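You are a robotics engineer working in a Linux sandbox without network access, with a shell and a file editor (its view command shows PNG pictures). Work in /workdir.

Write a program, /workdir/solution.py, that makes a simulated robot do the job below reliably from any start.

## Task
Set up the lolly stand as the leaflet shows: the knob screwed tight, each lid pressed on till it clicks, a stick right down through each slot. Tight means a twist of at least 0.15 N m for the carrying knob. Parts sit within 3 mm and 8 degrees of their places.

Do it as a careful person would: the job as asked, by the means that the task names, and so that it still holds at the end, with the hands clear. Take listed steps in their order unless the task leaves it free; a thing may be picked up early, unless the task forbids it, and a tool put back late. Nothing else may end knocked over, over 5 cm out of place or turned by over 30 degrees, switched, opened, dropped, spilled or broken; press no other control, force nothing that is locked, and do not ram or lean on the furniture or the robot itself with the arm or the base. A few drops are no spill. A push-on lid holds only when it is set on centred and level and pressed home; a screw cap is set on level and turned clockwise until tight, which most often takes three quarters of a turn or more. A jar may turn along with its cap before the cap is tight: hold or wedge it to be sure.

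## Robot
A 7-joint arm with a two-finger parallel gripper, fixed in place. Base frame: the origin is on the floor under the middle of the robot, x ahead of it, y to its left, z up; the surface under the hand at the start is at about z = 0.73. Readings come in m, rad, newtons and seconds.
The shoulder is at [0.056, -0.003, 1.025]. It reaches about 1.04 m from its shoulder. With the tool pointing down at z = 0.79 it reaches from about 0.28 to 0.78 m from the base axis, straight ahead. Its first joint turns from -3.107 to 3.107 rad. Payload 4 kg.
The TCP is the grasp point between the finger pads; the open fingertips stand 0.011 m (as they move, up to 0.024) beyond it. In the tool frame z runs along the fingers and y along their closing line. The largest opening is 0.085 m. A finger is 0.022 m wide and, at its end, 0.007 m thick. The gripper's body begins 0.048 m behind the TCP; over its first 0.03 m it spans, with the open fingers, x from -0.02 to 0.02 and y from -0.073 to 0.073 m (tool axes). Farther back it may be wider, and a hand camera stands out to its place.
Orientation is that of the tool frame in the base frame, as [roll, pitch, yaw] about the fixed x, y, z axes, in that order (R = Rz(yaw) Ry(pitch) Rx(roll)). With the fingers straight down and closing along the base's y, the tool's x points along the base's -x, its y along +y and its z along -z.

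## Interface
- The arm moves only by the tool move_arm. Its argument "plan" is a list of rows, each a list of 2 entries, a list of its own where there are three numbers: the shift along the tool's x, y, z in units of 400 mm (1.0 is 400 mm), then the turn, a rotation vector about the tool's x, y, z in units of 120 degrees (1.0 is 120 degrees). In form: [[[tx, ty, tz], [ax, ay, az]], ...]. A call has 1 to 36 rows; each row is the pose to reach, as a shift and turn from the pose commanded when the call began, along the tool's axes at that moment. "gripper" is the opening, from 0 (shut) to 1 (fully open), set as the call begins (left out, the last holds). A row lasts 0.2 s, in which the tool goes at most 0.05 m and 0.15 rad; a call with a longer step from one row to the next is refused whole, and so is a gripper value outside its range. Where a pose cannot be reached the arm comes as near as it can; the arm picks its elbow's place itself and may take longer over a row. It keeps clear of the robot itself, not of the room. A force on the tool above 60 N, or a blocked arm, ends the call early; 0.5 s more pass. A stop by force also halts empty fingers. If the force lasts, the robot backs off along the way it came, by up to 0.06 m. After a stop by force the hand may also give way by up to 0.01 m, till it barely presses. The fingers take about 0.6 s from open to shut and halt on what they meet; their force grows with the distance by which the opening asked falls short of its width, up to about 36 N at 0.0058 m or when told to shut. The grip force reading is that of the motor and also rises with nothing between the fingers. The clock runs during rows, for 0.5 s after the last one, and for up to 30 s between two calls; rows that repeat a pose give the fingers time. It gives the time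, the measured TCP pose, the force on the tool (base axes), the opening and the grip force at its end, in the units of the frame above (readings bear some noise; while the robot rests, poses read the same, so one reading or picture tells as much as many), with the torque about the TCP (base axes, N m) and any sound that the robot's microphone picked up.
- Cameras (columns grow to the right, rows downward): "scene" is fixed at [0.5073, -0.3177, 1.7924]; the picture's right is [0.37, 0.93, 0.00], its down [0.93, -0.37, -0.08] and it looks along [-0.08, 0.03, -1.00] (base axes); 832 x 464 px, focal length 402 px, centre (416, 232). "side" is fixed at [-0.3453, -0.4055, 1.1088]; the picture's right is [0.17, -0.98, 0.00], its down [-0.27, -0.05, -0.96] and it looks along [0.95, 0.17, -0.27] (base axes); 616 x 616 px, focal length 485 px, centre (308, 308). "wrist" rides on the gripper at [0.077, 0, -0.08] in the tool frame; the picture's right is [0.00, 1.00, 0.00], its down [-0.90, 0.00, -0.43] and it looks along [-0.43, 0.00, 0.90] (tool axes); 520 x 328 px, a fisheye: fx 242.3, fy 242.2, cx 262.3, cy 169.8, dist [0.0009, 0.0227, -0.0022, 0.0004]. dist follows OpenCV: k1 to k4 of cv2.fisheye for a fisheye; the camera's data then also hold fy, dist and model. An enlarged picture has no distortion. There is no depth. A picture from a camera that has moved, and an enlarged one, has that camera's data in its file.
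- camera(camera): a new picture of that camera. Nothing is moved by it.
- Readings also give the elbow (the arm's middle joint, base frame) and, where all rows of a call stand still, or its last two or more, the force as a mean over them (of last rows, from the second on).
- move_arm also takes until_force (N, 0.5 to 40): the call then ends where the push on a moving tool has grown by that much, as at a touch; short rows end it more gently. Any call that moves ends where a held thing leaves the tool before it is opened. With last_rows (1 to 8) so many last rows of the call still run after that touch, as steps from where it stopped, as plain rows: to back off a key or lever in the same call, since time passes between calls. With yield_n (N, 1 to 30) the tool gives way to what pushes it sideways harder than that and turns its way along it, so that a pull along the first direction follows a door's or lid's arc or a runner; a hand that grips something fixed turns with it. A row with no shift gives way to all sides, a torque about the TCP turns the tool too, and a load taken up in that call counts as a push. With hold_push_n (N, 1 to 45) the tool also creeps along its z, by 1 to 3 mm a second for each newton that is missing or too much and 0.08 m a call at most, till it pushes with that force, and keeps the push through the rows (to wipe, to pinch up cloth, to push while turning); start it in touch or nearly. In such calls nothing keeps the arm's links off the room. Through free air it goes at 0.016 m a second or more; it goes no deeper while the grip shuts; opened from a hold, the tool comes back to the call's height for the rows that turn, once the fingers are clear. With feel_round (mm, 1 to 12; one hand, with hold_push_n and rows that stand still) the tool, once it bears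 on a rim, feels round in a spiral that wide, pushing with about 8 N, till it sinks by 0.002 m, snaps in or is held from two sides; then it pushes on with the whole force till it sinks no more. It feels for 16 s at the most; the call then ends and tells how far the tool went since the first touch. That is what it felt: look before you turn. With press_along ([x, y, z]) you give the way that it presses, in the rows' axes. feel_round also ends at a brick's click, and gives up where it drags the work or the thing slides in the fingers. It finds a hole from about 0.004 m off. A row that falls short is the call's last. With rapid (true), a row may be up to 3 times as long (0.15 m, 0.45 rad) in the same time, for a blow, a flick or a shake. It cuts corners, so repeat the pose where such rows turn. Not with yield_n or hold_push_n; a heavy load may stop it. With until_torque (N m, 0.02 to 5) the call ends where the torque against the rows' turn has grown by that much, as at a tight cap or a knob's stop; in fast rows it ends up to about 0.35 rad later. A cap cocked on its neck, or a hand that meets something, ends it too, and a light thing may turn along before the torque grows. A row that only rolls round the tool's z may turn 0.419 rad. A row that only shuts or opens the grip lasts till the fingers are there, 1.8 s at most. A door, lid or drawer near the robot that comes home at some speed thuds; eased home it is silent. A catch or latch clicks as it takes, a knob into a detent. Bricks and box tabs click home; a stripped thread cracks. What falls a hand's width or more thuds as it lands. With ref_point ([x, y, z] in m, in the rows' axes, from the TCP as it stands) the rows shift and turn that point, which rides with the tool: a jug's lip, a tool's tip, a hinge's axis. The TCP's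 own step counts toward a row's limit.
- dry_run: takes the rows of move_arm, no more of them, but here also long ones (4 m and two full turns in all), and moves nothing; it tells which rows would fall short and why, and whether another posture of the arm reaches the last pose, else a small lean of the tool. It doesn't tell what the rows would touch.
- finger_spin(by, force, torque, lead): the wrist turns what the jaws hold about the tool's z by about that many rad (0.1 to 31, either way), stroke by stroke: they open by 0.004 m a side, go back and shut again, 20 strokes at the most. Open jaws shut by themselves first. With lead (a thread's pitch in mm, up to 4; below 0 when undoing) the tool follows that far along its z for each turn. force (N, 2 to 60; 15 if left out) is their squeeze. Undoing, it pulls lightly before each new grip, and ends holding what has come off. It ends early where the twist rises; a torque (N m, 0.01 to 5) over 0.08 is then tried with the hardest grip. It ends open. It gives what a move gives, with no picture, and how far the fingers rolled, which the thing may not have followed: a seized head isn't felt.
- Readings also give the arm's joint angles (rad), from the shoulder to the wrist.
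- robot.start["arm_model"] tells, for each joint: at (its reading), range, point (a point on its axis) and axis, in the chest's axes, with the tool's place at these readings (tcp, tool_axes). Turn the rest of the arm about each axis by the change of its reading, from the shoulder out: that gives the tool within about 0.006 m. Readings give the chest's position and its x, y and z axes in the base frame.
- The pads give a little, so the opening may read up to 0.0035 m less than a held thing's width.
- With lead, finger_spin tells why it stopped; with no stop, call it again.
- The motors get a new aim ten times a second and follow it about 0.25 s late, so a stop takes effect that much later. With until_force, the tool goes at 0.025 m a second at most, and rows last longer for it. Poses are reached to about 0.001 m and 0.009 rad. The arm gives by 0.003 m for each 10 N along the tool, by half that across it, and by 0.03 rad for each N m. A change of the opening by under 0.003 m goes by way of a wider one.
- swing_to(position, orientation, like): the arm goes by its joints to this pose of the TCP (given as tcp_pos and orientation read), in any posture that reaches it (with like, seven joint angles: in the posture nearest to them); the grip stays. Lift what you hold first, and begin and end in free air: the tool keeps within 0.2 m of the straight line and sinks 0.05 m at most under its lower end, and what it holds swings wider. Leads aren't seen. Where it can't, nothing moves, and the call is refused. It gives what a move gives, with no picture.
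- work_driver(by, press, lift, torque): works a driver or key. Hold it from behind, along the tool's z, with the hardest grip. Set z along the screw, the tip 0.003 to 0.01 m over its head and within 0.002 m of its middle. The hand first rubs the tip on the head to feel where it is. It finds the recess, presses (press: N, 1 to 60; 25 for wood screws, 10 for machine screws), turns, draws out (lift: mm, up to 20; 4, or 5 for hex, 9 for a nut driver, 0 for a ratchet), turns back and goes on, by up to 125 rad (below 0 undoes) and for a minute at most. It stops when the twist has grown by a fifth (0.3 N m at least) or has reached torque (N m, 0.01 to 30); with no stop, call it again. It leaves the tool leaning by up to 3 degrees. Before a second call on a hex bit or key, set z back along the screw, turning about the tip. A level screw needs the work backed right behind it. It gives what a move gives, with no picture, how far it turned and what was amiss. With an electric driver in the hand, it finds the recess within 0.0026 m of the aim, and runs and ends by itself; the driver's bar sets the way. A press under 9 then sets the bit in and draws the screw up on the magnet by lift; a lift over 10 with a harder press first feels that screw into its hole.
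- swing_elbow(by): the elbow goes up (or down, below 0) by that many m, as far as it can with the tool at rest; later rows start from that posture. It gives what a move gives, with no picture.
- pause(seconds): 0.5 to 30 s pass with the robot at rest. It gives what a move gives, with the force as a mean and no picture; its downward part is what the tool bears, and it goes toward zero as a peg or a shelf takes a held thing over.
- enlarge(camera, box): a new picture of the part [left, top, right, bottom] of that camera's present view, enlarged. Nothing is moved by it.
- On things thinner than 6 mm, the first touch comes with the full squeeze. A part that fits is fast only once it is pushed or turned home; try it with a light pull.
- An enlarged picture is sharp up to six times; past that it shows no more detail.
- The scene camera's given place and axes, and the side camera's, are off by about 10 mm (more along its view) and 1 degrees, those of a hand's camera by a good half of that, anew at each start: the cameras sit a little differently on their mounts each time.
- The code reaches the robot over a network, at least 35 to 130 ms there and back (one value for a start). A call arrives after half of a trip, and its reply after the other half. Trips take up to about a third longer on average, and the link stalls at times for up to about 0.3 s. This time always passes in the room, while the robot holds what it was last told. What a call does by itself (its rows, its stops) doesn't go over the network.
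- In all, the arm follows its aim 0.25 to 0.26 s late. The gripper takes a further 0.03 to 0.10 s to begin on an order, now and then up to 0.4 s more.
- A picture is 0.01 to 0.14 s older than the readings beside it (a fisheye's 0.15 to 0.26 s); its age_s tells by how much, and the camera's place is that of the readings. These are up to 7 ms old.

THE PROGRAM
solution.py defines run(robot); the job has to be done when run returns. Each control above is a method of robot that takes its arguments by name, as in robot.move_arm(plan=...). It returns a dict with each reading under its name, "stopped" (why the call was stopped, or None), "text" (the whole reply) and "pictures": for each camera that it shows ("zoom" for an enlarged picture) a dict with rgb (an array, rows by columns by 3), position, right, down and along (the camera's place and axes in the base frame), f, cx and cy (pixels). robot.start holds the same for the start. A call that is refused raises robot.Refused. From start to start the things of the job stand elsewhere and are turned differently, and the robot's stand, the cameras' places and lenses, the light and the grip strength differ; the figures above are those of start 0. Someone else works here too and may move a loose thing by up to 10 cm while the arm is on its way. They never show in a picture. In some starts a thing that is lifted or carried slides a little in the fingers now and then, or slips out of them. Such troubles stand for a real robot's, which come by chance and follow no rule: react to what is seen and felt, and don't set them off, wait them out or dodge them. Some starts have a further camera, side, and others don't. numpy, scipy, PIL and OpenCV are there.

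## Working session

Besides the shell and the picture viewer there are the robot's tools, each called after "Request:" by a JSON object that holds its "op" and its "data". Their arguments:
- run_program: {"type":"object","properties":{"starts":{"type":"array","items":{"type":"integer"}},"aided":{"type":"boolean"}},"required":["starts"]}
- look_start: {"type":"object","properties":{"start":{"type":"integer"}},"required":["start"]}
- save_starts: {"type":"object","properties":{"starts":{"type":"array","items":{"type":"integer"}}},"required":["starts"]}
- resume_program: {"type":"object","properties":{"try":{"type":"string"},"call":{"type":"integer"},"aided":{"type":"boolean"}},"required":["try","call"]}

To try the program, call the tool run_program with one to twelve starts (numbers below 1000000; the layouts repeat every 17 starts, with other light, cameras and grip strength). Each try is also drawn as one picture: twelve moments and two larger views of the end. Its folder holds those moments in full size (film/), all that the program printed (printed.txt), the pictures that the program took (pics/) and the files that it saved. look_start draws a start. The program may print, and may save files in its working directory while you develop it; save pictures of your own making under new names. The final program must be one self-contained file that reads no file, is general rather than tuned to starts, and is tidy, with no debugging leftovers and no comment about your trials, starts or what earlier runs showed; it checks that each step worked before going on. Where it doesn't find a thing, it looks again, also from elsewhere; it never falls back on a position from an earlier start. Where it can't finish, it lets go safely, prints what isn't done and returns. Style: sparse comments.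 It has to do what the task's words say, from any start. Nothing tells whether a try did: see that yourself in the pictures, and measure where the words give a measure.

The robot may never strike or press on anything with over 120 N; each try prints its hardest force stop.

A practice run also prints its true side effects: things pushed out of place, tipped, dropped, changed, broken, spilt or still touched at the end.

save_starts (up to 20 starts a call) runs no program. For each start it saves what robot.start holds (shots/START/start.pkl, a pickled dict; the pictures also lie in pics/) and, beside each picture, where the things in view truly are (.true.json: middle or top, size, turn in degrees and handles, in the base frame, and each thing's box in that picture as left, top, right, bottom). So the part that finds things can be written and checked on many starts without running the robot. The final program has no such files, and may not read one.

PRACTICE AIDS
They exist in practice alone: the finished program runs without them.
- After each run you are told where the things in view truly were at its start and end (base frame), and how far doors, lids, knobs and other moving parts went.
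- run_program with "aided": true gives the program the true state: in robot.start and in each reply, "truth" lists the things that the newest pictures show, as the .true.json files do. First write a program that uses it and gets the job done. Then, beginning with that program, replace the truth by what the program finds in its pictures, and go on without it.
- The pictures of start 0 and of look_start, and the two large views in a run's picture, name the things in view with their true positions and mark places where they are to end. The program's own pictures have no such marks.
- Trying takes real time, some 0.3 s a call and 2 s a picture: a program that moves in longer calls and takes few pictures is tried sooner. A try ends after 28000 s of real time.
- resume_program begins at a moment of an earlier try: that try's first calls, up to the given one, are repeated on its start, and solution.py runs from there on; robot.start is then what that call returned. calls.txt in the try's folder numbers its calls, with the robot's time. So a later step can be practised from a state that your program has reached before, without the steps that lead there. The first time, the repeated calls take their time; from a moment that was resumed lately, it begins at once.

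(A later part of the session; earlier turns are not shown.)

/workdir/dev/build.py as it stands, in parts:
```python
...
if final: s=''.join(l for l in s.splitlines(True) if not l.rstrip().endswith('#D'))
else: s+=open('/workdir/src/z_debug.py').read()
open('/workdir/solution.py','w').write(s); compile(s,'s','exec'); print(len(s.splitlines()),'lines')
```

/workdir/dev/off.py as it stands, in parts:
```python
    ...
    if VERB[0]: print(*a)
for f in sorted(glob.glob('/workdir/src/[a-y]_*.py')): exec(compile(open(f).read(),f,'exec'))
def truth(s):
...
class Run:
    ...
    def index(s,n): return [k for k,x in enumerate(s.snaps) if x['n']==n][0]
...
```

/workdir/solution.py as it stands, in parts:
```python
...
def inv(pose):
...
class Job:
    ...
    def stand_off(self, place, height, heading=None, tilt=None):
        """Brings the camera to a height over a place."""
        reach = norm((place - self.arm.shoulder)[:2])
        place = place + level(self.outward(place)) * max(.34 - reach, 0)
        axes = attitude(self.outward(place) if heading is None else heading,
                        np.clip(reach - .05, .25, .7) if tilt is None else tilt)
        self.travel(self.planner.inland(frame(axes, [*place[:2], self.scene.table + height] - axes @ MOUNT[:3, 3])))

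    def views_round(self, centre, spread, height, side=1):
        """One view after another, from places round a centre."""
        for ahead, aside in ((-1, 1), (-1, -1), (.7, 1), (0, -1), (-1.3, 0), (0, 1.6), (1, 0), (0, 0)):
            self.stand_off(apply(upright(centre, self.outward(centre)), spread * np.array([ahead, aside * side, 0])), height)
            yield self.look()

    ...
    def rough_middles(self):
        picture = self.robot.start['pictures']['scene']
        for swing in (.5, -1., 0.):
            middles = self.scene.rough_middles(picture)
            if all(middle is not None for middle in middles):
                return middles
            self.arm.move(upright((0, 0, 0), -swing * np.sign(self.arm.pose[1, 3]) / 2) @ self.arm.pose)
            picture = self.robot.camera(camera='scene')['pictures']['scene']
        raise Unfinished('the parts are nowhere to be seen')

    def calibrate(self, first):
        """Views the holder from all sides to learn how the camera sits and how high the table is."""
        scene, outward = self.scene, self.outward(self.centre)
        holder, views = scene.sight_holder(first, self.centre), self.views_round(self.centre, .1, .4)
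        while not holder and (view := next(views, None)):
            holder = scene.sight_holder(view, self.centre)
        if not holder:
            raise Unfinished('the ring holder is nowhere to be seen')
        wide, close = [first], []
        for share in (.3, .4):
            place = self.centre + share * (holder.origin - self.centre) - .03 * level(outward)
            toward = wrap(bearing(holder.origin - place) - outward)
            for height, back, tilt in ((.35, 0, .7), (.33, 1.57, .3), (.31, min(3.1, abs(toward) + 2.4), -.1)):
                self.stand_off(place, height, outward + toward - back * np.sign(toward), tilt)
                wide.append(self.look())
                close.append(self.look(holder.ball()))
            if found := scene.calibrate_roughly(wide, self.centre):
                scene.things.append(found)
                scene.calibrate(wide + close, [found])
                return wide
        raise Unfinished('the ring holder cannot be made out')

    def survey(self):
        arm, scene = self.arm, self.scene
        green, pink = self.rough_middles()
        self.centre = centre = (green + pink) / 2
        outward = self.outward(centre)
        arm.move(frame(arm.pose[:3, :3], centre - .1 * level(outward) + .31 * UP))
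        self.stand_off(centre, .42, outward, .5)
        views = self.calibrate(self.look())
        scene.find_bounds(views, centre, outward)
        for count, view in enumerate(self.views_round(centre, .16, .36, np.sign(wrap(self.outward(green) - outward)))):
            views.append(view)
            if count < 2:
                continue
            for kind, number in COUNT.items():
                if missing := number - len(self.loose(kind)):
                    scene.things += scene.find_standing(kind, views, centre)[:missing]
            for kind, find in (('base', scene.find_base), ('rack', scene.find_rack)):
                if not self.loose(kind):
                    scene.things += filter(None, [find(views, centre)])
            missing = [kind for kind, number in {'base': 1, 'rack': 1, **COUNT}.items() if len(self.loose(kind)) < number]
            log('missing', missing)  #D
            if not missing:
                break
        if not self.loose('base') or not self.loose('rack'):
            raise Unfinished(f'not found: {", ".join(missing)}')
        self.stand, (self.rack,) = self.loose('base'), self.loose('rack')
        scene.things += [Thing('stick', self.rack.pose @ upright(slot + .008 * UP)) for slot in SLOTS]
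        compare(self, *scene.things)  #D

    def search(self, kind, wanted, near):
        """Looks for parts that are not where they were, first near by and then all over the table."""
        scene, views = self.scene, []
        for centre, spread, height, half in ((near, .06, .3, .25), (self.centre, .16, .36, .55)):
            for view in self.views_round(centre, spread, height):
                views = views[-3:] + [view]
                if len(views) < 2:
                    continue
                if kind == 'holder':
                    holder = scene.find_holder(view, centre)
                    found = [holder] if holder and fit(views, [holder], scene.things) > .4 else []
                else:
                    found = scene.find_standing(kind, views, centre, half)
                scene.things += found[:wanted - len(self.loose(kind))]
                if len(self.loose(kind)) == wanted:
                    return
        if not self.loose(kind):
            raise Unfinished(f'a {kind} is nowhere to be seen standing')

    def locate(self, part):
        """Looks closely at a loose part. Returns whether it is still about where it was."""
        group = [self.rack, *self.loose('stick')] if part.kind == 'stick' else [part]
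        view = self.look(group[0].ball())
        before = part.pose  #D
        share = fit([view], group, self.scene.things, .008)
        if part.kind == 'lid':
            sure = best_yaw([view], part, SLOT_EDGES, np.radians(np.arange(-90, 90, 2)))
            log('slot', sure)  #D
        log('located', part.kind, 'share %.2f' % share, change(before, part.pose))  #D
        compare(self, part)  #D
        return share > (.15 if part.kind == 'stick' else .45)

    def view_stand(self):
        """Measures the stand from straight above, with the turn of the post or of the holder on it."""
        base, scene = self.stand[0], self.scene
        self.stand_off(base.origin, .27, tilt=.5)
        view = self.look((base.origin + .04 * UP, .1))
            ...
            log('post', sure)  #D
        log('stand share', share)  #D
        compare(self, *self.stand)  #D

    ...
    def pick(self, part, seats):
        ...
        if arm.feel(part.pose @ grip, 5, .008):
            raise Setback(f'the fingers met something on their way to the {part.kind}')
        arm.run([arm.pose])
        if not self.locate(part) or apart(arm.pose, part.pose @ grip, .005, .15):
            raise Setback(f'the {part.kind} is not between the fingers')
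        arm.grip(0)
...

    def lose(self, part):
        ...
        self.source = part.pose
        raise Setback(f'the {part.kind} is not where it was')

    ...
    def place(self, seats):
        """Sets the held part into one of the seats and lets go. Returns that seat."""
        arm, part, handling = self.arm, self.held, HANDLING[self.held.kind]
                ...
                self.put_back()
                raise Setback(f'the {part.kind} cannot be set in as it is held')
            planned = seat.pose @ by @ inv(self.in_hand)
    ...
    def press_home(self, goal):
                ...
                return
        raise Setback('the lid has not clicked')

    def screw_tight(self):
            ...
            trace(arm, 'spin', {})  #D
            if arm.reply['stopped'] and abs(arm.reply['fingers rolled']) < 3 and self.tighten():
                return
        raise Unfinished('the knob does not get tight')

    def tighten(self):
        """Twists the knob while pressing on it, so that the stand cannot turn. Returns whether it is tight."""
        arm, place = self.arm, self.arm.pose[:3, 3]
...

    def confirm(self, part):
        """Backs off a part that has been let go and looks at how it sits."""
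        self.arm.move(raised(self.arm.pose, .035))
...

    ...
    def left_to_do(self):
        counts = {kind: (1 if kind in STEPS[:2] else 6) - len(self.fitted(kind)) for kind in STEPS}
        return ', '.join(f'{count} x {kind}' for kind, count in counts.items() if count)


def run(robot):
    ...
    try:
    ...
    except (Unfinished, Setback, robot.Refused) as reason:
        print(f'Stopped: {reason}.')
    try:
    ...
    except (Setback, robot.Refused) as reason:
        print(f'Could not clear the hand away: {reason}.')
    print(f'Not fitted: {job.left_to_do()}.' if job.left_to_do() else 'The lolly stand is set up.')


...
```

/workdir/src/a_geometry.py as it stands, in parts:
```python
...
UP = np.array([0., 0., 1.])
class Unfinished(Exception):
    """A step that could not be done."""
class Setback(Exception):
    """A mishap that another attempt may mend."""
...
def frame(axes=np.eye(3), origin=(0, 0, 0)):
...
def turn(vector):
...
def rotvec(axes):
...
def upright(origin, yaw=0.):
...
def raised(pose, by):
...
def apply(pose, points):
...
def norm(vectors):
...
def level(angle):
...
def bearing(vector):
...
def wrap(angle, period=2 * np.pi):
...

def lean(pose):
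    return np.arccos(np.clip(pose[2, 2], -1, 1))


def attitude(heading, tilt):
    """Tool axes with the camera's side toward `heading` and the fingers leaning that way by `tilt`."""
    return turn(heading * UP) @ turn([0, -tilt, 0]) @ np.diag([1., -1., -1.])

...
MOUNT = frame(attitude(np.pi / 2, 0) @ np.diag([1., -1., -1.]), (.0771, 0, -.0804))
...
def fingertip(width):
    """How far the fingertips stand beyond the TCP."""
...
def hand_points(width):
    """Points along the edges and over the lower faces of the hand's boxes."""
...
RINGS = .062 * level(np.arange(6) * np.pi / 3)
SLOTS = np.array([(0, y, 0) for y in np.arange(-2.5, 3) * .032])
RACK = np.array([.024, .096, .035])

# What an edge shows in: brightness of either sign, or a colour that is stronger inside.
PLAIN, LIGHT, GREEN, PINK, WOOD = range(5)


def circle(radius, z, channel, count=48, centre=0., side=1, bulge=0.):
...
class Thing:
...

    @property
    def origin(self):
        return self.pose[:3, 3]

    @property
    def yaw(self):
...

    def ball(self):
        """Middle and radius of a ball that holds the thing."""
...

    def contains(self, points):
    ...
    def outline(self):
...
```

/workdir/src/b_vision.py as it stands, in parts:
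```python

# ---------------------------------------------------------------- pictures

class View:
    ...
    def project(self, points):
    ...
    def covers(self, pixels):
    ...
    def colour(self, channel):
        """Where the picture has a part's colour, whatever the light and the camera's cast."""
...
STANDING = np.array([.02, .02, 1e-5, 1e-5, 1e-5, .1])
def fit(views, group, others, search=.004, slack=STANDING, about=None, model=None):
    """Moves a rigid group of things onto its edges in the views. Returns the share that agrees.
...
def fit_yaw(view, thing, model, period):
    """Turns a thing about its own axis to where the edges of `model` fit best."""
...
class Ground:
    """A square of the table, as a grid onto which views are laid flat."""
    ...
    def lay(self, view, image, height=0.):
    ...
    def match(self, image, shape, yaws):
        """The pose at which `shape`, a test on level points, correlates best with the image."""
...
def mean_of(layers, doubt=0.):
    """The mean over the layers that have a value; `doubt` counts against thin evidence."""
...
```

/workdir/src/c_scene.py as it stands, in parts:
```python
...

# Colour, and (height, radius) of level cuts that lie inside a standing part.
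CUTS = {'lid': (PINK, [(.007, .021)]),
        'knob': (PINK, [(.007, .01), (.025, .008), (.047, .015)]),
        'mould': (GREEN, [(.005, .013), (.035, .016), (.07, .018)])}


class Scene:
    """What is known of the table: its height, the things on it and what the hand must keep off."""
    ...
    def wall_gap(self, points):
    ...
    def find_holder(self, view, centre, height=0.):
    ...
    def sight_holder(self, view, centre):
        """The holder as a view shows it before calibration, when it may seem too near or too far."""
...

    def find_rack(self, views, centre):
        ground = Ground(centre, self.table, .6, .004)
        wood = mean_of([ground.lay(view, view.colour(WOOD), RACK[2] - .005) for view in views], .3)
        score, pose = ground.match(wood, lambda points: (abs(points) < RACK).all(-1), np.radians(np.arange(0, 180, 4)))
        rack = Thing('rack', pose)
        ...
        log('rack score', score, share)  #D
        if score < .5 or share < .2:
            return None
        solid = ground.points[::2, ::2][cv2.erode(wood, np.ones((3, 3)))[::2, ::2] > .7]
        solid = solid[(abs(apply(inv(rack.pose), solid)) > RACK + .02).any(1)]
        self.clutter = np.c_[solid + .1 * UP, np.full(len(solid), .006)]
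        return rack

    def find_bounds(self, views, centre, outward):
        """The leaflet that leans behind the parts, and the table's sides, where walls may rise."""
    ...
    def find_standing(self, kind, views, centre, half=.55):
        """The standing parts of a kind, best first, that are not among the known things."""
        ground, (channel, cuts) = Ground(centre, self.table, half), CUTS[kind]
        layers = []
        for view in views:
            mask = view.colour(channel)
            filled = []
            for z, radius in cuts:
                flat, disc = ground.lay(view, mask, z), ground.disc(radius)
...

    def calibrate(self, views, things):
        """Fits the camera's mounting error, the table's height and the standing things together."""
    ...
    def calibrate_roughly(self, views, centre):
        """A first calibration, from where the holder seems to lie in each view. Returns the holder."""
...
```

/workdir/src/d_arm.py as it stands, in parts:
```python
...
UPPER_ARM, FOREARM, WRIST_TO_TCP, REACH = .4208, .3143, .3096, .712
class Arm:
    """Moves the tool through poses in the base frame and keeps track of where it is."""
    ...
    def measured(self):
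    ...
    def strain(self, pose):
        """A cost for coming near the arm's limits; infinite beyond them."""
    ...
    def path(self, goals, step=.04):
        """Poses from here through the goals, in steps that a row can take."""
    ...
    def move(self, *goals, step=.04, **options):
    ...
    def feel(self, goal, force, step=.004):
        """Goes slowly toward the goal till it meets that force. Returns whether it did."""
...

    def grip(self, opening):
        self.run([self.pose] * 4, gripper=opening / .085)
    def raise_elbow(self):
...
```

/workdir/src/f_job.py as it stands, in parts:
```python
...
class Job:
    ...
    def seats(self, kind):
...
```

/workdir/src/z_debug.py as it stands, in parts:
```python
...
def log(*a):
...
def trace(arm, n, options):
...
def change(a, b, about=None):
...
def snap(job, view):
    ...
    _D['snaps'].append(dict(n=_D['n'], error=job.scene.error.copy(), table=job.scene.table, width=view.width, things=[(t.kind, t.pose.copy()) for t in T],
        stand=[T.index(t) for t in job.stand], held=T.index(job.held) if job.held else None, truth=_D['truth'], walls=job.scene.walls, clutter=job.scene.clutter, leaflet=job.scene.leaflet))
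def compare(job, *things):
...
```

```bash
cd /workdir && python - <<'E'
import re
def sub(f,a,b):
    s=open(f).read(); assert s.count(a)==1,(f,a,s.count(a)); open(f,'w').write(s.replace(a,b))
A='src/a_geometry.py'; C='src/c_scene.py'; D='src/d_arm.py'; Z='src/z_debug.py'
sub(A,'''def lean(pose):
    return np.arccos(np.clip(pose[2, 2], -1, 1))
''','''def lean(pose):
    return np.arccos(np.clip(pose[2, 2], -1, 1))


def apart(one, other, shift, angle):
    return norm(one[:3, 3] - other[:3, 3]) > shift or norm(rotvec(one[:3, :3].T @ other[:3, :3])) > angle
''')
sub(A,'''RACK = np.array([.024, .096, .035])
''','''RACK = np.array([.024, .096, .035])
# How a part lies when it has fallen over, with its middle over the origin and its top toward x.
LYING = {'knob': frame(turn([0, 1.454, 0]), (-.029, 0, .0109)),
         'mould': frame(turn([0, 1.42, 0]), (-.037, 0, .0136)),
         'stick': frame(turn([0, np.pi / 2, 0]) @ turn(np.pi / 2 * UP), (-.057, 0, .001))}
''')
sub(A,'''    def ball(self):''','''    @property
    def fallen(self):
        return lean(self.pose) > 1

    def ball(self):''')
sub(C,'''         'mould': (GREEN, [(.005, .013), (.035, .016), (.07, .018)])}
''','''         'mould': (GREEN, [(.005, .013), (.035, .016), (.07, .018)])}
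COLOUR = {'lid': PINK, 'knob': PINK, 'mould': GREEN, 'stick': WOOD, 'rack': WOOD}
''')
sub(C,'''# Colour, and (height, radius) of level cuts that lie inside a standing part.
CUTS = {'lid': (PINK, [(.007, .021)]),
        'knob': (PINK, [(.007, .01), (.025, .008), (.047, .015)]),
        'mould': (GREEN, [(.005, .013), (.035, .016), (.07, .018)])}
''','''# Height and radius of level cuts that lie inside a standing part.
CUTS = {'lid': [(.007, .021)],
        'knob': [(.007, .01), (.025, .008), (.047, .015)],
        'mould': [(.005, .013), (.035, .016), (.07, .018)]}
''')
sub(C,'''        ground, (channel, cuts) = Ground(centre, self.table, half), CUTS[kind]
        layers = []
        for view in views:
            mask = view.colour(channel)
            filled = []
            for z, radius in cuts:''','''        ground, layers = Ground(centre, self.table, half), []
        for view in views:
            mask, filled = view.colour(COLOUR[kind]), []
            for z, radius in CUTS[kind]:''')
sub(C,'''    def calibrate(self, views, things):''','''    def find_fallen(self, kind, views, centre, half):
        """A part of that kind that lies on its side, if there is one."""
        ground, shape = Ground(centre, self.table, half), Thing(kind, LYING[kind])
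        height, layers = shape.ball()[0][2], []
        for view in views:
            mask = view.colour(COLOUR[kind])
            for thing in self.things:
                pixels = view.project(thing.outline())
                if COLOUR.get(thing.kind) == COLOUR[kind] and view.covers(pixels).any():
                    cv2.fillConvexPoly(mask, cv2.convexHull(pixels.astype(np.int32)), np.nan)
            layers.append(ground.lay(view, mask, height))
        score, pose = ground.match(mean_of(layers, .3) ** 2, lambda points: shape.contains(points + height * UP),
                                   np.radians(np.arange(0, 180, 6)))
        parts = [Thing(kind, pose @ upright((0, 0, 0), yaw) @ shape.pose) for yaw in (0, np.pi)]
        shares = [[fit(views, [part], self.things, search) for search in (.01, .005)][-1] for part in parts]
        log('fallen', kind, score, shares, parts[np.argmax(shares)].ball()[0])  #D
        return [parts[np.argmax(shares)]] if score > .4 and max(shares) > .45 else []

    def calibrate(self, views, things):''')
sub(C,'''        if score < .5 or share < .2:
            return None
        solid = ground.points[::2, ::2][cv2.erode(wood, np.ones((3, 3)))[::2, ::2] > .7]
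        solid = solid[(abs(apply(inv(rack.pose), solid)) > RACK + .02).any(1)]
        self.clutter = np.c_[solid + .1 * UP, np.full(len(solid), .006)]
        return rack
''','''        return rack if score > .5 and share > .2 else None

    def find_clutter(self, views, centre, rack):
        """Other wooden things on the table, which may be tall."""
        ground, wood = self.wood(views, centre)
        solid = ground.points[::2, ::2][cv2.erode(wood, np.ones((3, 3)))[::2, ::2] > .7]
        solid = solid[(abs(apply(inv(rack.pose), solid)) > RACK + .02).any(1)]
        self.clutter = np.c_[solid + .1 * UP, np.full(len(solid), .006)]
''')
sub(C,'''    def find_rack(self, views, centre):
        ground = Ground(centre, self.table, .6, .004)
        wood = mean_of([ground.lay(view, view.colour(WOOD), RACK[2] - .005) for view in views], .3)
''','''    def wood(self, views, centre):
        ground = Ground(centre, self.table, .6, .004)
        return ground, mean_of([ground.lay(view, view.colour(WOOD), RACK[2] - .005) for view in views], .3)

    def find_rack(self, views, centre):
        ground, wood = self.wood(views, centre)
''')
sub(D,'''    def grip(self, opening):''','''    def settle(self, goal):
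        """Corrects what the arm has missed the goal by."""
        for _ in range(3):
            self.pose = self.measured()
            if not apart(self.pose, goal, .0005, .008):
                break
            self.move(goal)

    def grip(self, opening):''')
sub(Z,"held=T.index(job.held) if job.held else None","held=T.index(job.hold.part) if job.hold else None")
E
cat > src/e_plan.py <<'E'


# ---------------------------------------------------------------- planning

# width: between the pads; low: the pads' lowest corner over the part's foot; opening: to come and go with;
# turns: in how many turns it fits its seat; entry: how far over its seat it can first touch;
# headings (as indices) and tilts: how the hand may hold it.
Handling = namedtuple('Handling', 'width low opening turns entry headings tilts')
HEADINGS = np.arange(48) * np.pi / 24
TILTS = (0, .12, .25, .38, .5, .62, .75, -.15, -.3, -.45)
STEEP = tuple(side * tilt for side in (1, -1) for tilt in np.arange(.3, 1.45, .125))
HANDLING = {'holder': Handling(.034, .0065, .048, 6, .0225, range(48), TILTS),
            'knob': Handling(.0315, .038, .046, 48, .007, range(48), (0,)),
            'mould': Handling(.0368, .0575, .05, 48, .052, range(48), TILTS),
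            'lid': Handling(.044, .002, .054, 2, .0105, range(48), TILTS),
            'stick': Handling(.002, .096, .016, 2, .083, (0, 24), TILTS)}
RIGHTING = {'knob': Handling(.0315, .034, .05, 48, .01, (0, 24), STEEP),
            'mould': Handling(.0368, .0565, .056, 48, .01, (0, 24), STEEP),
            'stick': Handling(.01, .092, .03, 2, .03, (12, 36), (1.57, -1.57))}


class Seat:
    """A place for a part, fixed to the thing that carries it."""

    def __init__(self, host, offset):
        self.host, self.offset = host, offset

    @property
    def pose(self):
        return self.host.pose @ self.offset


class Hold:
    """A part in the fingers: how it was gripped, how it sits there now, and where it can be put down."""

    def __init__(self, part, tool):
        self.part, self.handling, self.rest = part, handling_of(part), part.pose
        self.gripped = self.in_hand = inv(tool) @ part.pose
        self.gripped[1, 3] = 0

    def tool(self, pose):
        """Where the tool is when the part has that pose."""
        return pose @ inv(self.in_hand)


def handling_of(part):
    return (RIGHTING if part.fallen else HANDLING)[part.kind]


def grip_on(handling, heading, tilt):
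    """The tool's pose in the frame of a part that it holds."""
    axes = attitude(HEADINGS[heading], tilt)
    bite = .0005 if handling is RIGHTING['stick'] else .008
    contact = (handling.low + bite * np.cos(tilt) + .011 * abs(np.sin(tilt))) * UP
    return frame(axes, contact - axes[:, 2] * (fingertip(handling.width) - bite))


class Planner:
    """Chooses grips and ways that the arm reaches and that keep the hand off everything else."""

    def __init__(self, arm, scene):
        self.arm, self.scene = arm, scene

    def costs(self, poses, opening, rise, part):
        """How awkward it is to come down to each of these poses."""
        hand, columns = hand_points(opening), self.scene.columns(part)
        columns = columns[norm(columns[:, :2] - poses[0][:2, 3]) < .4]
        costs = np.array([max(self.arm.strain(pose), self.arm.strain(raised(pose, rise))) for pose in poses])
        for k in np.flatnonzero(np.isfinite(costs)):
            points = apply(poses[k], hand)
            near = columns[columns[:, 2] > points[:, 2].min() - .02]
            low = points[points[:, 2] < near[:, 2].max(initial=0) + .02]
            near = near[norm(near[:, :2] - poses[k][:2, 3]) < norm(low[:, :2] - poses[k][:2, 3]).max(initial=0) + .1]
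            gaps = np.maximum(cdist(low[:, :2], near[:, :2]) - near[:, 3], low[:, 2:] - near[:, 2])
            gaps = np.array([gaps.min(initial=.02), self.scene.wall_gap(points) / 2,
                             (points[hand[:, 2] < -.035, 2].min() - self.scene.table) / 3])
            tilt = np.pi - lean(poses[k])
            costs[k] += ((.004 / gaps) ** 2).sum() + max(tilt, 3 * tilt - 1.5) if gaps.min() > .001 else np.inf
        return costs

    def table(self, part, pose, headings, rise):
        """The cost of each tilt and heading of the hand on a part at this pose."""
        handling = handling_of(part)
        poses = [pose @ grip_on(handling, heading, tilt) for tilt in handling.tilts for heading in headings]
        table = np.full((len(handling.tilts), len(HEADINGS)), np.inf)
        table[:, list(headings)] = self.costs(poses, handling.opening, rise, part).reshape(len(table), -1)
        return table

    def taking(self, part):
        return self.table(part, part.pose, handling_of(part).headings, .04)

    def hardest(self, parts):
        """The part that leaves the least choice of grips; it is best taken while most seats are free."""
        choice = np.array([np.exp(-self.taking(part)).sum() for part in parts])
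        return parts[np.argmin(np.where(choice > .3, choice, 1e3 - choice))]

    def grip(self, part, seats):
        """The grip that serves best both to take the part and to set it into one of the seats."""
        handling = handling_of(part)
        rolls = range(0, len(HEADINGS), len(HEADINGS) // handling.turns)
        headings = sorted({(heading + roll) % len(HEADINGS) for heading in handling.headings for roll in rolls})
        setting = np.min([self.table(part, seat.pose, headings, handling.entry + .04) for seat in seats], 0)
        total = self.taking(part) + np.min([np.roll(setting, roll, 1) for roll in rolls], 0)
        tilt, heading = np.unravel_index(total.argmin(), total.shape)
        log('grip', part.kind, part.origin, 'tilt', handling.tilts[tilt], 'heading', wrap(part.yaw + HEADINGS[heading]), 'cost', total.min())  #D
        if np.isinf(total.min()):
            raise Unfinished(f'there is no room to take the {part.kind} to its place')
        return grip_on(handling, heading, handling.tilts[tilt])

    def seat(self, hold, seats):
        """The seat, and the turn in it, that the held part is best set into."""
        handling = hold.handling
        turns = [upright((0, 0, 0), yaw) for yaw in np.arange(handling.turns) * 2 * np.pi / handling.turns]
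        costs = np.array([self.costs([hold.tool(seat.pose @ by) for by in turns], handling.opening,
                                     handling.entry + .03, hold.part) for seat in seats])
        log('seat costs', costs.min(1))  #D
        if np.isinf(costs.min()):
            return None, None
        which, by = np.unravel_index(costs.argmin(), costs.shape)
        return seats[which], turns[by]

    def inland(self, pose):
        """The pose, moved off the walls so far that the hand can turn."""
        for wall in self.scene.walls:
            ends = apply(inv(wall) @ pose, np.array([(0, 0, 0), (0, 0, -WRIST_TO_TCP)]))[:, 0]
            pose = frame(origin=-wall[:3, 0] * max((ends + (.14, .08)).max(), 0)) @ pose
        return pose

    def way(self, goal, opening, held=None):
        """Goals that lead up, across at a height that clears everything, and down to the goal."""
        start, scene = self.arm.pose, self.scene
        points, columns = hand_points(opening), scene.columns(held)
        if held:
            points = np.vstack([points, apply(inv(start), held.outline())])
        height = max(start[2, 3], goal[2, 3])
        if apart(start, frame(goal[:3, :3], [*goal[:2, 3], start[2, 3]]), .04, .5):
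            height = max(height, *(pose[2, 3] + scene.table + .09 - apply(pose, points)[:, 2].min() for pose in (start, goal)))
        least_gap = min(.04, *(scene.wall_gap(apply(pose, points)) - .003 for pose in (start, goal)))
        detour = False
        for _ in range(5):
            ends = [raised(pose, height - pose[2, 3]) for pose in (start, goal)]
            way = [ends[0], *(map(self.inland, ends) if detour else []), ends[1]]
            swept = np.array([apply(pose, points) for pose in self.arm.path(way, .015) or [start]])
            if not detour and scene.wall_gap(swept) < least_gap:
                detour = True
                continue
            swept = swept[len(self.arm.path(way[:1], .015)):].reshape(-1, 3)
            swept = swept[swept[:, 2] < columns[:, 2].max(initial=0) + .018]
            near = cdist(swept[:, :2], columns[:, :2]) < columns[:, 3] + .012
            lift = np.max((columns[:, 2] + .018 - swept[:, 2:])[near], initial=0)
            if lift < .002:
                break
            height += lift
        return [*way, goal]
E
```

```text
Traceback (most recent call last):
  File "<stdin>", line 26, in <module>
  File "<stdin>", line 3, in sub
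AssertionError: ('src/c_scene.py', "         'mould': (GREEN, [(.005, .013), (.035, .016), (.07, .018)])}\n", 0)
```

```bash
cd /workdir && cat > dev/ed.py <<'E'
A,B,C,D,P,J,Z=['/workdir/src/'+f for f in ('a_geometry.py','b_vision.py','c_scene.py','d_arm.py','e_plan.py','f_job.py','z_debug.py')]
def sub(f,a,b):
    s=open(f).read()
    if s.count(a)!=1: print('FAILED',s.count(a),a[:70]); return
    open(f,'w').write(s.replace(a,b))
E
python - <<'E'
exec(open('dev/ed.py').read())
sub(C,'''# Colour, and (height, radius) of level cuts that lie inside a standing part.
CUTS = {'lid': (PINK, [(.007, .021)]),
        'knob': (PINK, [(.007, .01), (.025, .008), (.047, .015)]),
        'mould': (GREEN, [(.005, .013), (.035, .016), (.07, .018)])}
''','''COLOUR = {'lid': PINK, 'knob': PINK, 'mould': GREEN, 'stick': WOOD, 'rack': WOOD}
# Height and radius of level cuts that lie inside a standing part.
CUTS = {'lid': [(.007, .021)],
        'knob': [(.007, .01), (.025, .008), (.047, .015)],
        'mould': [(.005, .013), (.035, .016), (.07, .018)]}
''')
sub(C,'''        ground, (channel, cuts) = Ground(centre, self.table, half), CUTS[kind]
        layers = []
        for view in views:
            mask = view.colour(channel)
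            filled = []
            for z, radius in cuts:''','''        ground, layers = Ground(centre, self.table, half), []
        for view in views:
            mask, filled = view.colour(COLOUR[kind]), []
            for z, radius in CUTS[kind]:''')
sub(C,'''    def calibrate(self, views, things):''','''    def find_fallen(self, kind, views, centre, half):
        """A part of that kind that lies on its side, if there is one."""
        ground, shape = Ground(centre, self.table, half), Thing(kind, LYING[kind])
        height, layers = shape.ball()[0][2], []
        for view in views:
            mask = view.colour(COLOUR[kind])
            for thing in self.things:
                pixels = view.project(thing.outline())
                if COLOUR.get(thing.kind) == COLOUR[kind] and view.covers(pixels).any():
                    cv2.fillConvexPoly(mask, cv2.convexHull(pixels.astype(np.int32)), np.nan)
            layers.append(ground.lay(view, mask, height))
        score, pose = ground.match(mean_of(layers, .3) ** 2, lambda points: shape.contains(points + height * UP),
                                   np.radians(np.arange(0, 180, 6)))
        parts = [Thing(kind, pose @ upright((0, 0, 0), yaw) @ shape.pose) for yaw in (0, np.pi)]
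        shares = [[fit(views, [part], self.things, search) for search in (.01, .005)][-1] for part in parts]
        log('fallen', kind, score, shares, parts[np.argmax(shares)].ball()[0])  #D
        return [parts[np.argmax(shares)]] if score > .4 and max(shares) > .45 else []

    def calibrate(self, views, things):''')
sub(C,'''        if score < .5 or share < .2:
            return None
        solid = ground.points[::2, ::2][cv2.erode(wood, np.ones((3, 3)))[::2, ::2] > .7]
        solid = solid[(abs(apply(inv(rack.pose), solid)) > RACK + .02).any(1)]
        self.clutter = np.c_[solid + .1 * UP, np.full(len(solid), .006)]
        return rack
''','''        return rack if score > .5 and share > .2 else None

    def find_clutter(self, views, centre, rack):
        """Other wooden things on the table, which may be tall."""
        ground, wood = self.wood(views, centre)
        solid = ground.points[::2, ::2][cv2.erode(wood, np.ones((3, 3)))[::2, ::2] > .7]
        solid = solid[(abs(apply(inv(rack.pose), solid)) > RACK + .02).any(1)]
        self.clutter = np.c_[solid + .1 * UP, np.full(len(solid), .006)]
''')
sub(C,'''    def find_rack(self, views, centre):
        ground = Ground(centre, self.table, .6, .004)
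        wood = mean_of([ground.lay(view, view.colour(WOOD), RACK[2] - .005) for view in views], .3)
''','''    def wood(self, views, centre):
        ground = Ground(centre, self.table, .6, .004)
        return ground, mean_of([ground.lay(view, view.colour(WOOD), RACK[2] - .005) for view in views], .3)

    def find_rack(self, views, centre):
        ground, wood = self.wood(views, centre)
''')
sub(D,'''    def grip(self, opening):''','''    def settle(self, goal):
        """Corrects what the arm has missed the goal by."""
        for _ in range(3):
            self.pose = self.measured()
            if not apart(self.pose, goal, .0005, .008):
                break
            self.move(goal)

    def grip(self, opening):''')
sub(Z,"held=T.index(job.held) if job.held else None","held=T.index(job.hold.part) if job.hold else None")
sub(P,"bite = .0005 if","bite = .003 if")
E
cat > src/f_job.py <<'E'


# ---------------------------------------------------------------- the job

STEPS = {'holder': 1, 'knob': 1, 'mould': 6, 'lid': 6, 'stick': 6}
# Heights of seated parts over the table, and of the knob where it first meets its thread.
SEATED = {'holder': .0565, 'knob': .0785, 'mould': .0085, 'lid': .073, 'stick': .012}
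THREAD_START = .0868
# How far over its seat a part may seem to stop and still be in it.
LEEWAY = {'holder': .01, 'knob': .0035, 'mould': .025, 'lid': .03, 'stick': .015}
IN_FINGERS = np.array([.004, .002, .004, .003, .03, .003])
NEARLY_SEATED = np.array([.01, .01, .003, 1e-5, 1e-5, .1])


class Job:
    def __init__(self, robot):
        self.robot, self.arm, self.scene = robot, Arm(robot), Scene()
        self.planner = Planner(self.arm, self.scene)
        self.to_do = dict(STEPS)
        self.stand, self.places = [], []
        self.hold = self.lost = self.rack = self.centre = None

    def loose(self, kind):
        return [thing for thing in self.scene.things if thing.kind == kind and thing not in self.stand]

    def fitted(self, kind):
        return [thing for thing in self.stand if thing.kind == kind]

    def racked(self):
        return [self.rack, *(stick for stick in self.loose('stick') if not stick.fallen)]

    def outward(self, place):
        return bearing(place - self.arm.shoulder)

    # ------------------------------------------------------------ moving and looking

    def carry_along(self):
        """Keeps a held part's pose up to date, and notices if it has slipped out."""
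        if hold := self.hold:
            hold.part.pose = self.arm.pose @ hold.in_hand
            if self.arm.width < max(hold.handling.width - .008, .001):
                self.hold = None
                log('DROPPED', hold.part.origin)  #D
                log([(t['centre'], t['tilt']) for t in self.robot.camera(camera='scene').get('truth', []) if hold.part.kind in t['name'] and norm(t['centre'][:2] - hold.part.origin[:2]) < .15])  #D
                if hold.part.kind != 'stick':
                    self.lose(hold.part)
                hold.part.pose = hold.rest
                raise Setback('the stick has slipped out')

    def travel(self, goal, opening=None):
        arm = self.arm
        self.carry_along()
        way = self.planner.way(goal, max(arm.width, opening or 0), self.hold and self.hold.part)
        if self.hold and apart(arm.pose, way[0], .01, 1):
            test_drop(self, way[0])  #D
            arm.move(way[0])
            self.carry_along()
        arm.move(*way, **({} if opening is None else {'gripper': opening / .085}))
        arm.raise_elbow()
        self.carry_along()

    def look(self, *balls):
        view = self.arm.look(self.scene.error, *balls)
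        self.carry_along()
        snap(self, view)  #D
        return view

    def stand_off(self, place, height, heading=None, tilt=None):
        """Brings the camera to a height over a place."""
        reach = norm((place - self.arm.shoulder)[:2])
        place = place + level(self.outward(place)) * max(.34 - reach, 0)
        axes = attitude(self.outward(place) if heading is None else heading,
                        np.clip(reach - .05, .25, .7) if tilt is None else tilt)
        self.travel(self.planner.inland(frame(axes, [*place[:2], self.scene.table + height] - axes @ MOUNT[:3, 3])))

    def views_round(self, centre, spread, height, side=1):
        """One view after another, from places round a centre."""
        for ahead, aside in ((-1, 1), (-1, -1), (.7, 1), (0, -1), (-1.3, 0), (0, 1.6), (1, 0), (0, 0)):
            self.stand_off(apply(upright(centre, self.outward(centre)), spread * np.array([ahead, aside * side, 0])), height)
            yield self.look()

    # ------------------------------------------------------------ finding things

    def rough_middles(self):
        picture = self.robot.start['pictures']['scene']
        for swing in (.5, -1., 0.):
            middles = self.scene.rough_middles(picture)
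            if all(middle is not None for middle in middles):
                return middles
            self.arm.move(upright((0, 0, 0), -swing * np.sign(self.arm.pose[1, 3]) / 2) @ self.arm.pose)
            picture = self.robot.camera(camera='scene')['pictures']['scene']
        raise Unfinished('the parts are nowhere to be seen')

    def calibrate(self, first):
        """Views the holder from all sides to learn how the camera sits and how high the table is."""
        scene, outward = self.scene, self.outward(self.centre)
        holder, views = scene.sight_holder(first, self.centre), self.views_round(self.centre, .1, .4)
        while not holder and (view := next(views, None)):
            holder = scene.sight_holder(view, self.centre)
        if not holder:
            raise Unfinished('the ring holder is nowhere to be seen')
        wide, close = [first], []
        for share in (.3, .4):
            place = self.centre + share * (holder.origin - self.centre) - .03 * level(outward)
            toward = wrap(bearing(holder.origin - place) - outward)
            for height, back, tilt in ((.35, 0, .7), (.33, 1.57, .3), (.31, min(3.1, abs(toward) + 2.4), -.1)):
                self.stand_off(place, height, outward + toward - back * np.sign(toward), tilt)
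                wide.append(self.look())
                close.append(self.look(holder.ball()))
            if found := scene.calibrate_roughly(wide, self.centre):
                scene.things.append(found)
                scene.calibrate(wide + close, [found])
                return wide
        raise Unfinished('the ring holder cannot be made out')

    def survey(self):
        arm, scene = self.arm, self.scene
        green, pink = self.rough_middles()
        self.centre = centre = (green + pink) / 2
        outward = self.outward(centre)
        arm.move(frame(arm.pose[:3, :3], centre - .1 * level(outward) + .31 * UP))
        self.stand_off(centre, .42, outward, .5)
        views = self.calibrate(self.look())
        scene.find_bounds(views, centre, outward)
        for count, view in enumerate(self.views_round(centre, .16, .36, np.sign(wrap(self.outward(green) - outward)))):
            views.append(view)
            if count < 2:
                continue
            for kind in CUTS:
                if missing := STEPS[kind] - len(self.loose(kind)):
                    scene.things += scene.find_standing(kind, views, centre)[:missing]
            for kind, find in (('base', scene.find_base), ('rack', scene.find_rack)):
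                if not self.loose(kind):
                    scene.things += filter(None, [find(views, centre)])
            missing = [kind for kind in ('base', 'rack', *CUTS) if len(self.loose(kind)) < STEPS.get(kind, 1)]
            log('missing', missing)  #D
            if not missing:
                break
        if not self.loose('base') or not self.loose('rack'):
            raise Unfinished(f'not found: {", ".join(missing)}')
        self.stand, (self.rack,) = self.loose('base'), self.loose('rack')
        self.places = np.array([thing.origin for thing in scene.things])
        scene.find_clutter(views, centre, self.rack)
        scene.things += [Thing('stick', self.rack.pose @ upright(slot + .008 * UP)) for slot in SLOTS]
        compare(self, *scene.things)  #D

    def lose(self, part):
        self.scene.things.remove(part)
        self.lost = part
        raise Setback(f'the {part.kind} is not where it was')

    def search(self, kind):
        """Looks for missing parts, first round the one last lost and then all over the table."""
        scene, views = self.scene, []
        areas = [(self.lost.origin, .06, .28, .27)] if self.lost else []
        self.lost = None
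        for centre, spread, height, half in [*areas, (self.centre, .16, .36, .55)]:
            for view in self.views_round(centre, spread, height):
                views = views[-3:] + [view]
                if len(views) < 3:
                    continue
                found = scene.find_standing(kind, views, centre, half) if kind in CUTS else []
                if kind in LYING and not found:
                    found = scene.find_fallen(kind, views, centre, half)
                if kind == 'holder' and (holder := scene.find_holder(view, centre)):
                    found = [holder] if fit(views, [holder], scene.things) > .4 else []
                scene.things += found[:self.to_do[kind] - len(self.loose(kind))]
                if len(self.loose(kind)) == self.to_do[kind]:
                    return
        if not self.loose(kind):
            raise Unfinished(f'a {kind} is nowhere to be seen')

    def follow(self, group, find, period):
        """Finds the stand or the rack again, with all that is on it, when it is not where it was."""
        if self.hold:
            self.put_down()
        first, views = group[0], []
        for view in self.views_round(first.origin, .08, .34):
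            views = views[-3:] + [view]
            if len(views) > 2 and (found := find(views, first.origin)):
                move = upright(found.origin, first.yaw + wrap(found.yaw - first.yaw, period)) @ inv(first.pose)
                log('followed', first.kind, change(first.pose, move @ first.pose))  #D
                for thing in group:
                    thing.pose = move @ thing.pose
                return

    def locate(self, part):
        """Looks closely at a loose part, and gives it up if it is no longer about where it was."""
        group = self.racked() if part in self.racked() else [part]
        view = self.look(group[0].ball())
        before = part.pose  #D
        share = fit([view], group, self.scene.things, .008)
        if part.kind == 'lid':
            fit_yaw(view, part, slot_edges, np.pi)
        log('located', part.kind, 'share %.2f' % share, change(before, part.pose))  #D
        compare(self, part)  #D
        if self.rack not in group and share < .45:
            self.lose(part)
        if share < .14:
            self.follow(group, self.scene.find_rack, np.pi)
            raise Setback('the rack is not where it was')

    def view_stand(self):
        """Measures the stand from straight above, with the turn of the post or of the holder on it."""
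        base, scene = self.stand[0], self.scene
        for _ in range(3):
            self.stand_off(base.origin, .27, tilt=.5)
            view = self.look((base.origin + .04 * UP, .1))
            share = fit([view], self.stand, scene.things, .008)
            log('stand share', share)  #D
            if share > .35:
                break
            self.follow(self.stand, scene.find_base, 1e-9)
        else:
            raise Unfinished('the stand cannot be made out')
        if not self.fitted('holder'):
            view = self.look((base.origin + .075 * UP, .015))
            fit([view], [base], [], .003)
            fit_yaw(view, base, post_edges, np.pi / 3)
        compare(self, *self.stand[:2])  #D

    # ------------------------------------------------------------ handling a part

    def pick(self, part, seats):
        arm, handling = self.arm, handling_of(part)
        for _ in range(4):
            grip = self.planner.grip(part, seats)
            planned = part.pose @ grip
            self.travel(raised(planned, .03), handling.opening)
            self.locate(part)
            if not apart(planned, part.pose @ grip, .006, .1):
                break
        goal = part.pose @ grip
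        if apart(planned, goal, .003, .05):
            arm.move(raised(goal, .03))
        if arm.feel(goal, 5, .008) and arm.pose[2, 3] - goal[2, 3] > .004:
            raise Setback(f'the fingers met something on their way to the {part.kind}')
        arm.run([arm.pose])
        self.locate(part)
        if apart(arm.pose, part.pose @ grip, .005, .15):
            raise Setback(f'the {part.kind} is not between the fingers')
        arm.grip(0)
        log('gripped', arm.width)  #D
        if not max(handling.width - .0045, .001) < arm.width < handling.width + .003:
            empty = arm.width < .001
            arm.grip(handling.opening)
            if empty:
                self.lose(part)
            raise Setback(f'the fingers have not closed well on the {part.kind}')
        self.hold = Hold(part, arm.pose)

    def check_grip(self, view):
        """Measures how far the held part has slid or turned in the fingers."""
        hold, kind = self.hold, self.hold.part.kind
        gripped = part = Thing(kind, view.tool @ hold.gripped)
        if kind != 'stick':
            slack = IN_FINGERS + [0, 0, 0, 0, 0, .05 * (kind == 'holder')]
            trials = [Thing(kind, raised(gripped.pose, -slide)) for slide in (0, .004, .008, .012)]
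            shares = [fit([view], [trial], [], .003, slack, view.tool) for trial in trials]
            best = trials[np.argmax(shares)]
            log('in hand', kind, np.round(shares, 2), change(gripped.pose, best.pose))  #D
            if max(shares) > .6 and apart(gripped.pose, best.pose, .0025, .03):
                part = best
                log('SLID')  #D
        if kind == 'lid':
            fit_yaw(view, part, slot_edges, np.pi)
        hold.in_hand = inv(view.tool) @ part.pose
        self.carry_along()
        compare(self, part)  #D

    def check_stand(self, view, host):
        before = host.pose  #D
        share = fit([view], self.stand, self.scene.things)
        log('stand', 'share %.2f' % share, change(before, host.pose))  #D
        if share < .25:
            self.put_down()
            self.view_stand()
            raise Setback('the stand is not where it was')
        if host.kind in ('mould', 'lid'):
            before = host.pose
            share = fit([view], [host], self.scene.things, .002, STANDING / 10)
            log('host', host.kind, 'share %.2f' % share, change(before, host.pose))  #D
            if share < .5:
                host.pose = before
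        compare(self, host)  #D

    def place(self, seats):
        """Sets the held part into one of the seats and lets go. Returns that seat."""
        arm, hold, part = self.arm, self.hold, self.hold.part
        entry = hold.handling.entry
        for _ in range(3):
            seat, by = self.planner.seat(hold, seats)
            if seat is None:
                self.put_down()
                raise Setback(f'the {part.kind} cannot be set in as it is held')
            planned = hold.tool(seat.pose @ by)
            self.travel(raised(planned, entry + .033))
            view = self.look(part.ball(), (seat.pose[:3, 3] + entry * UP, .06 if part.kind == 'knob' else .035))
            self.check_grip(view)
            self.check_stand(view, seat.host)
            goal = hold.tool(seat.pose @ by)
            if not apart(planned, goal, .005, .08):
                break
        if not arm.feel(raised(goal, entry + .006), 4):
            arm.settle(raised(goal, entry + .006))
        self.lower(goal)
        if part.kind == 'lid':
            self.press_home(goal)
        self.hold, part.pose = None, seat.pose @ by
        self.stand.append(part)
        if part.kind == 'knob':
            self.screw_tight()
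            part.pose = raised(part.pose, SEATED['knob'] - THREAD_START)
        else:
            arm.grip(hold.handling.opening)
        return seat

    def lower(self, goal):
        """Lowers the held part till it bears on its seat, stirring it if it is held up on the way."""
        arm, hold = self.arm, self.hold
        for attempt in range(3):
            if attempt:
                self.stir(raised(goal, arm.pose[2, 3] - goal[2, 3] - .002) @ hold.in_hand, .001 * (attempt + .5))
            touched = arm.feel(raised(goal, -.008), 4)
            log('touch', touched, (arm.pose[:3, 3] - goal[:3, 3]) * 1e3)  #D
            if not touched:
                raise Setback(f'the {hold.part.kind} has met no seat')
            if arm.pose[2, 3] - goal[2, 3] < LEEWAY[hold.part.kind]:
                return
        raise Setback(f'the {hold.part.kind} has not gone down into its seat')

    def stir(self, middle, radius):
        """Moves the held part in a small spiral and turns it to and fro, so that it finds its way in."""
        self.arm.run([self.hold.tool(middle @ upright(radius * np.sin(phase / 4) * level(phase), .07 * np.sin(phase / 2)))
                      for phase in np.linspace(0, 4 * np.pi, 17)])

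    def press_home(self, goal):
        arm = self.arm
        for force in (0, 8, 16, 28):
            if force:
                arm.feel(raised(arm.pose, -max(arm.pose[2, 3] - goal[2, 3], 0) - .001 * force - .003), force, .002)
                log('press', force, (arm.pose[:3, 3] - goal[:3, 3]) * 1e3)  #D
            if 'snap' in str(arm.reply.get('heard')):
                return
        raise Setback('the lid has not clicked')

    def screw_tight(self):
        arm = self.arm
        for _ in range(12):
            arm.reply = self.robot.finger_spin(by=20, force=15, torque=.06, lead=1.25)
            arm.pose = arm.measured()
            trace(arm, 'spin', {})  #D
            if arm.reply['stopped'] and abs(arm.reply['fingers rolled']) < 3 and self.tighten():
                return
        raise Unfinished('the knob does not get tight')

    def tighten(self):
        """Twists the knob while pressing on it, so that the stand cannot turn. Returns whether it is tight."""
        arm, place = self.arm, self.arm.pose[:3, 3]
        arm.move(frame(attitude(self.outward(place) + .5, 0), place), gripper=HANDLING['knob'].opening / .085)
        arm.grip(0)
        borne = 0
        for torque in (.15, .2, .24, .24, .28, .28):
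            arm.run([arm.pose] * 3, hold_push_n=8)
            twisted = arm.reply['moment'][2]
            if arm.run([arm.pose @ upright((0, 0, 0), .015 * k) for k in range(1, 13)], hold_push_n=8, until_torque=torque):
                borne = max(borne, torque + min(twisted, 0))
            elif torque > .24:
                break
        log('borne', borne)  #D
        arm.grip(HANDLING['knob'].opening)
        arm.pose = arm.measured()
        return borne > .19

    def confirm(self, part):
        """Backs off a part that has been let go and looks at how it sits."""
        arm, expected = self.arm, part.pose
        arm.move(raised(arm.pose, .035))
        if part.kind == 'stick':
            return
        view = self.look(part.ball())
        share = fit([view], [part], self.scene.things, .003, NEARLY_SEATED)
        log('seated', part.kind, 'share %.2f' % share, change(expected, part.pose))  #D
        if part.kind in ('holder', 'mould') and (share < .4 or apart(expected, part.pose, .005, .2)):
            self.stand.remove(part)
            raise Setback(f'the {part.kind} does not sit right')
        part.pose = raised(part.pose, expected[2, 3] - part.origin[2]) if share > .4 else expected
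        if part.kind == 'lid':
            self.straighten(view, part, bearing(expected[:3, 0]))
        compare(self, part)  #D

    def straighten(self, view, lid, yaw):
        """Turns a lid, and its mould with it, if its slot is askew."""
        arm = self.arm
        fit_yaw(view, lid, slot_edges, np.pi)
        log('askew', np.degrees(wrap(yaw - lid.yaw, np.pi)))  #D
        if abs(askew := wrap(yaw - lid.yaw, np.pi)) > .085:
            arm.feel(raised(arm.pose, -.033), 5, .008)
            arm.grip(0)
            arm.move(upright(lid.origin, askew) @ inv(upright(lid.origin)) @ arm.pose)
            arm.grip(HANDLING['lid'].opening)
            arm.move(raised(arm.pose, .035))
            fit_yaw(self.look(lid.ball()), lid, slot_edges, np.pi)

    def put_down(self):
        """Stands the held part on its resting place."""
        arm, hold = self.arm, self.hold
        self.travel(raised(hold.tool(hold.rest), .05))
        self.check_grip(self.look(hold.part.ball()))
        arm.feel(raised(hold.tool(hold.rest), -.008), 3)
        arm.grip(hold.handling.opening)
        self.hold, hold.part.pose = None, hold.rest
        arm.move(raised(arm.pose, .04))

    def free_spots(self, part):
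        """Clear places on the table, between those where the parts first stood."""
        places = ((self.places[:, None] + self.places) / 2)[np.triu_indices(len(self.places))]
        columns, spots = self.scene.columns(part), []
        room = (cdist(places[:, :2], columns[:, :2]) - columns[:, 3]).min(1)
        for place in places[np.argsort(-room)][:np.sum(room > .035)]:
            if all(norm(place - spot) > .05 for spot in spots):
                spots.append(place)
        return [Seat(part, upright(spot)) for spot in spots[:10]]

    def stand_up(self, part):
        """Takes a fallen part and stands it on a free spot."""
        spots = self.free_spots(part)
        self.pick(part, spots)
        spot, by = self.planner.seat(self.hold, spots)
        if spot:
            self.hold.rest = spot.pose @ by
        self.put_down()

    # ------------------------------------------------------------ the leaflet's steps

    def seats(self, kind):
        base = self.stand[0]
        if kind == 'holder':
            return [Seat(base, upright(SEATED[kind] * UP))]
        if kind == 'knob':
            return [Seat(base, upright(THREAD_START * UP))]
        holder = self.fitted('holder')[0]
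        if kind == 'mould':
            return [Seat(holder, upright(ring + (SEATED[kind] - SEATED['holder']) * UP)) for ring in RINGS]
        # The leaflet shows all slots parallel, along a pair of spokes.
        outward = self.outward(base.origin)
        slots = outward + wrap(holder.yaw - outward, np.pi / 3)
        return [Seat(host, upright((SEATED[kind] - SEATED[host.kind]) * UP, (slots - host.yaw) * (kind == 'lid')))
                for host in self.fitted('mould' if kind == 'lid' else 'lid')]

    def advance(self, kind, seats):
        """Does the next thing toward filling the seats."""
        if self.hold and self.hold.handling is RIGHTING.get(kind):
            return self.put_down()
        if not self.hold:
            if self.lost or not self.loose(kind):
                self.search(kind)
            if fallen := [part for part in self.loose(kind) if part.fallen]:
                return self.stand_up(fallen[0])
            self.pick(self.planner.hardest(self.loose(kind)), seats)
        seat = self.place(seats)
        self.confirm(self.stand[-1])
        seats.remove(seat)
        self.to_do[kind] -= 1

    def assemble(self, kind):
        if kind in ('holder', 'knob', 'mould'):
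            self.view_stand()
        seats, setbacks = self.seats(kind), []
        while seats:
            try:
                if len(setbacks) > self.mended:
                    pass
                self.advance(kind, seats)
            except Setback as setback:
                pass

    def withdraw(self):
        if self.hold:
            self.put_down()
        self.arm.move(raised(self.arm.pose, max(self.scene.table + .25 - self.arm.pose[2, 3], 0)))


def run(robot):
    job = Job(robot)
    try:
        job.survey()
        for kind in STEPS:
            job.assemble(kind)
    except (Unfinished, Setback, robot.Refused) as reason:
        print(f'Stopped: {reason}.')
    try:
        job.withdraw()
    except (Setback, robot.Refused) as reason:
        print(f'Could not clear the hand away: {reason}.')
    left = ', '.join(f'{count} x {kind}' for kind, count in job.to_do.items() if count)
    print(f'Not fitted: {left}.' if left else 'The lolly stand is set up.')
E
```

```text
(no output)
```

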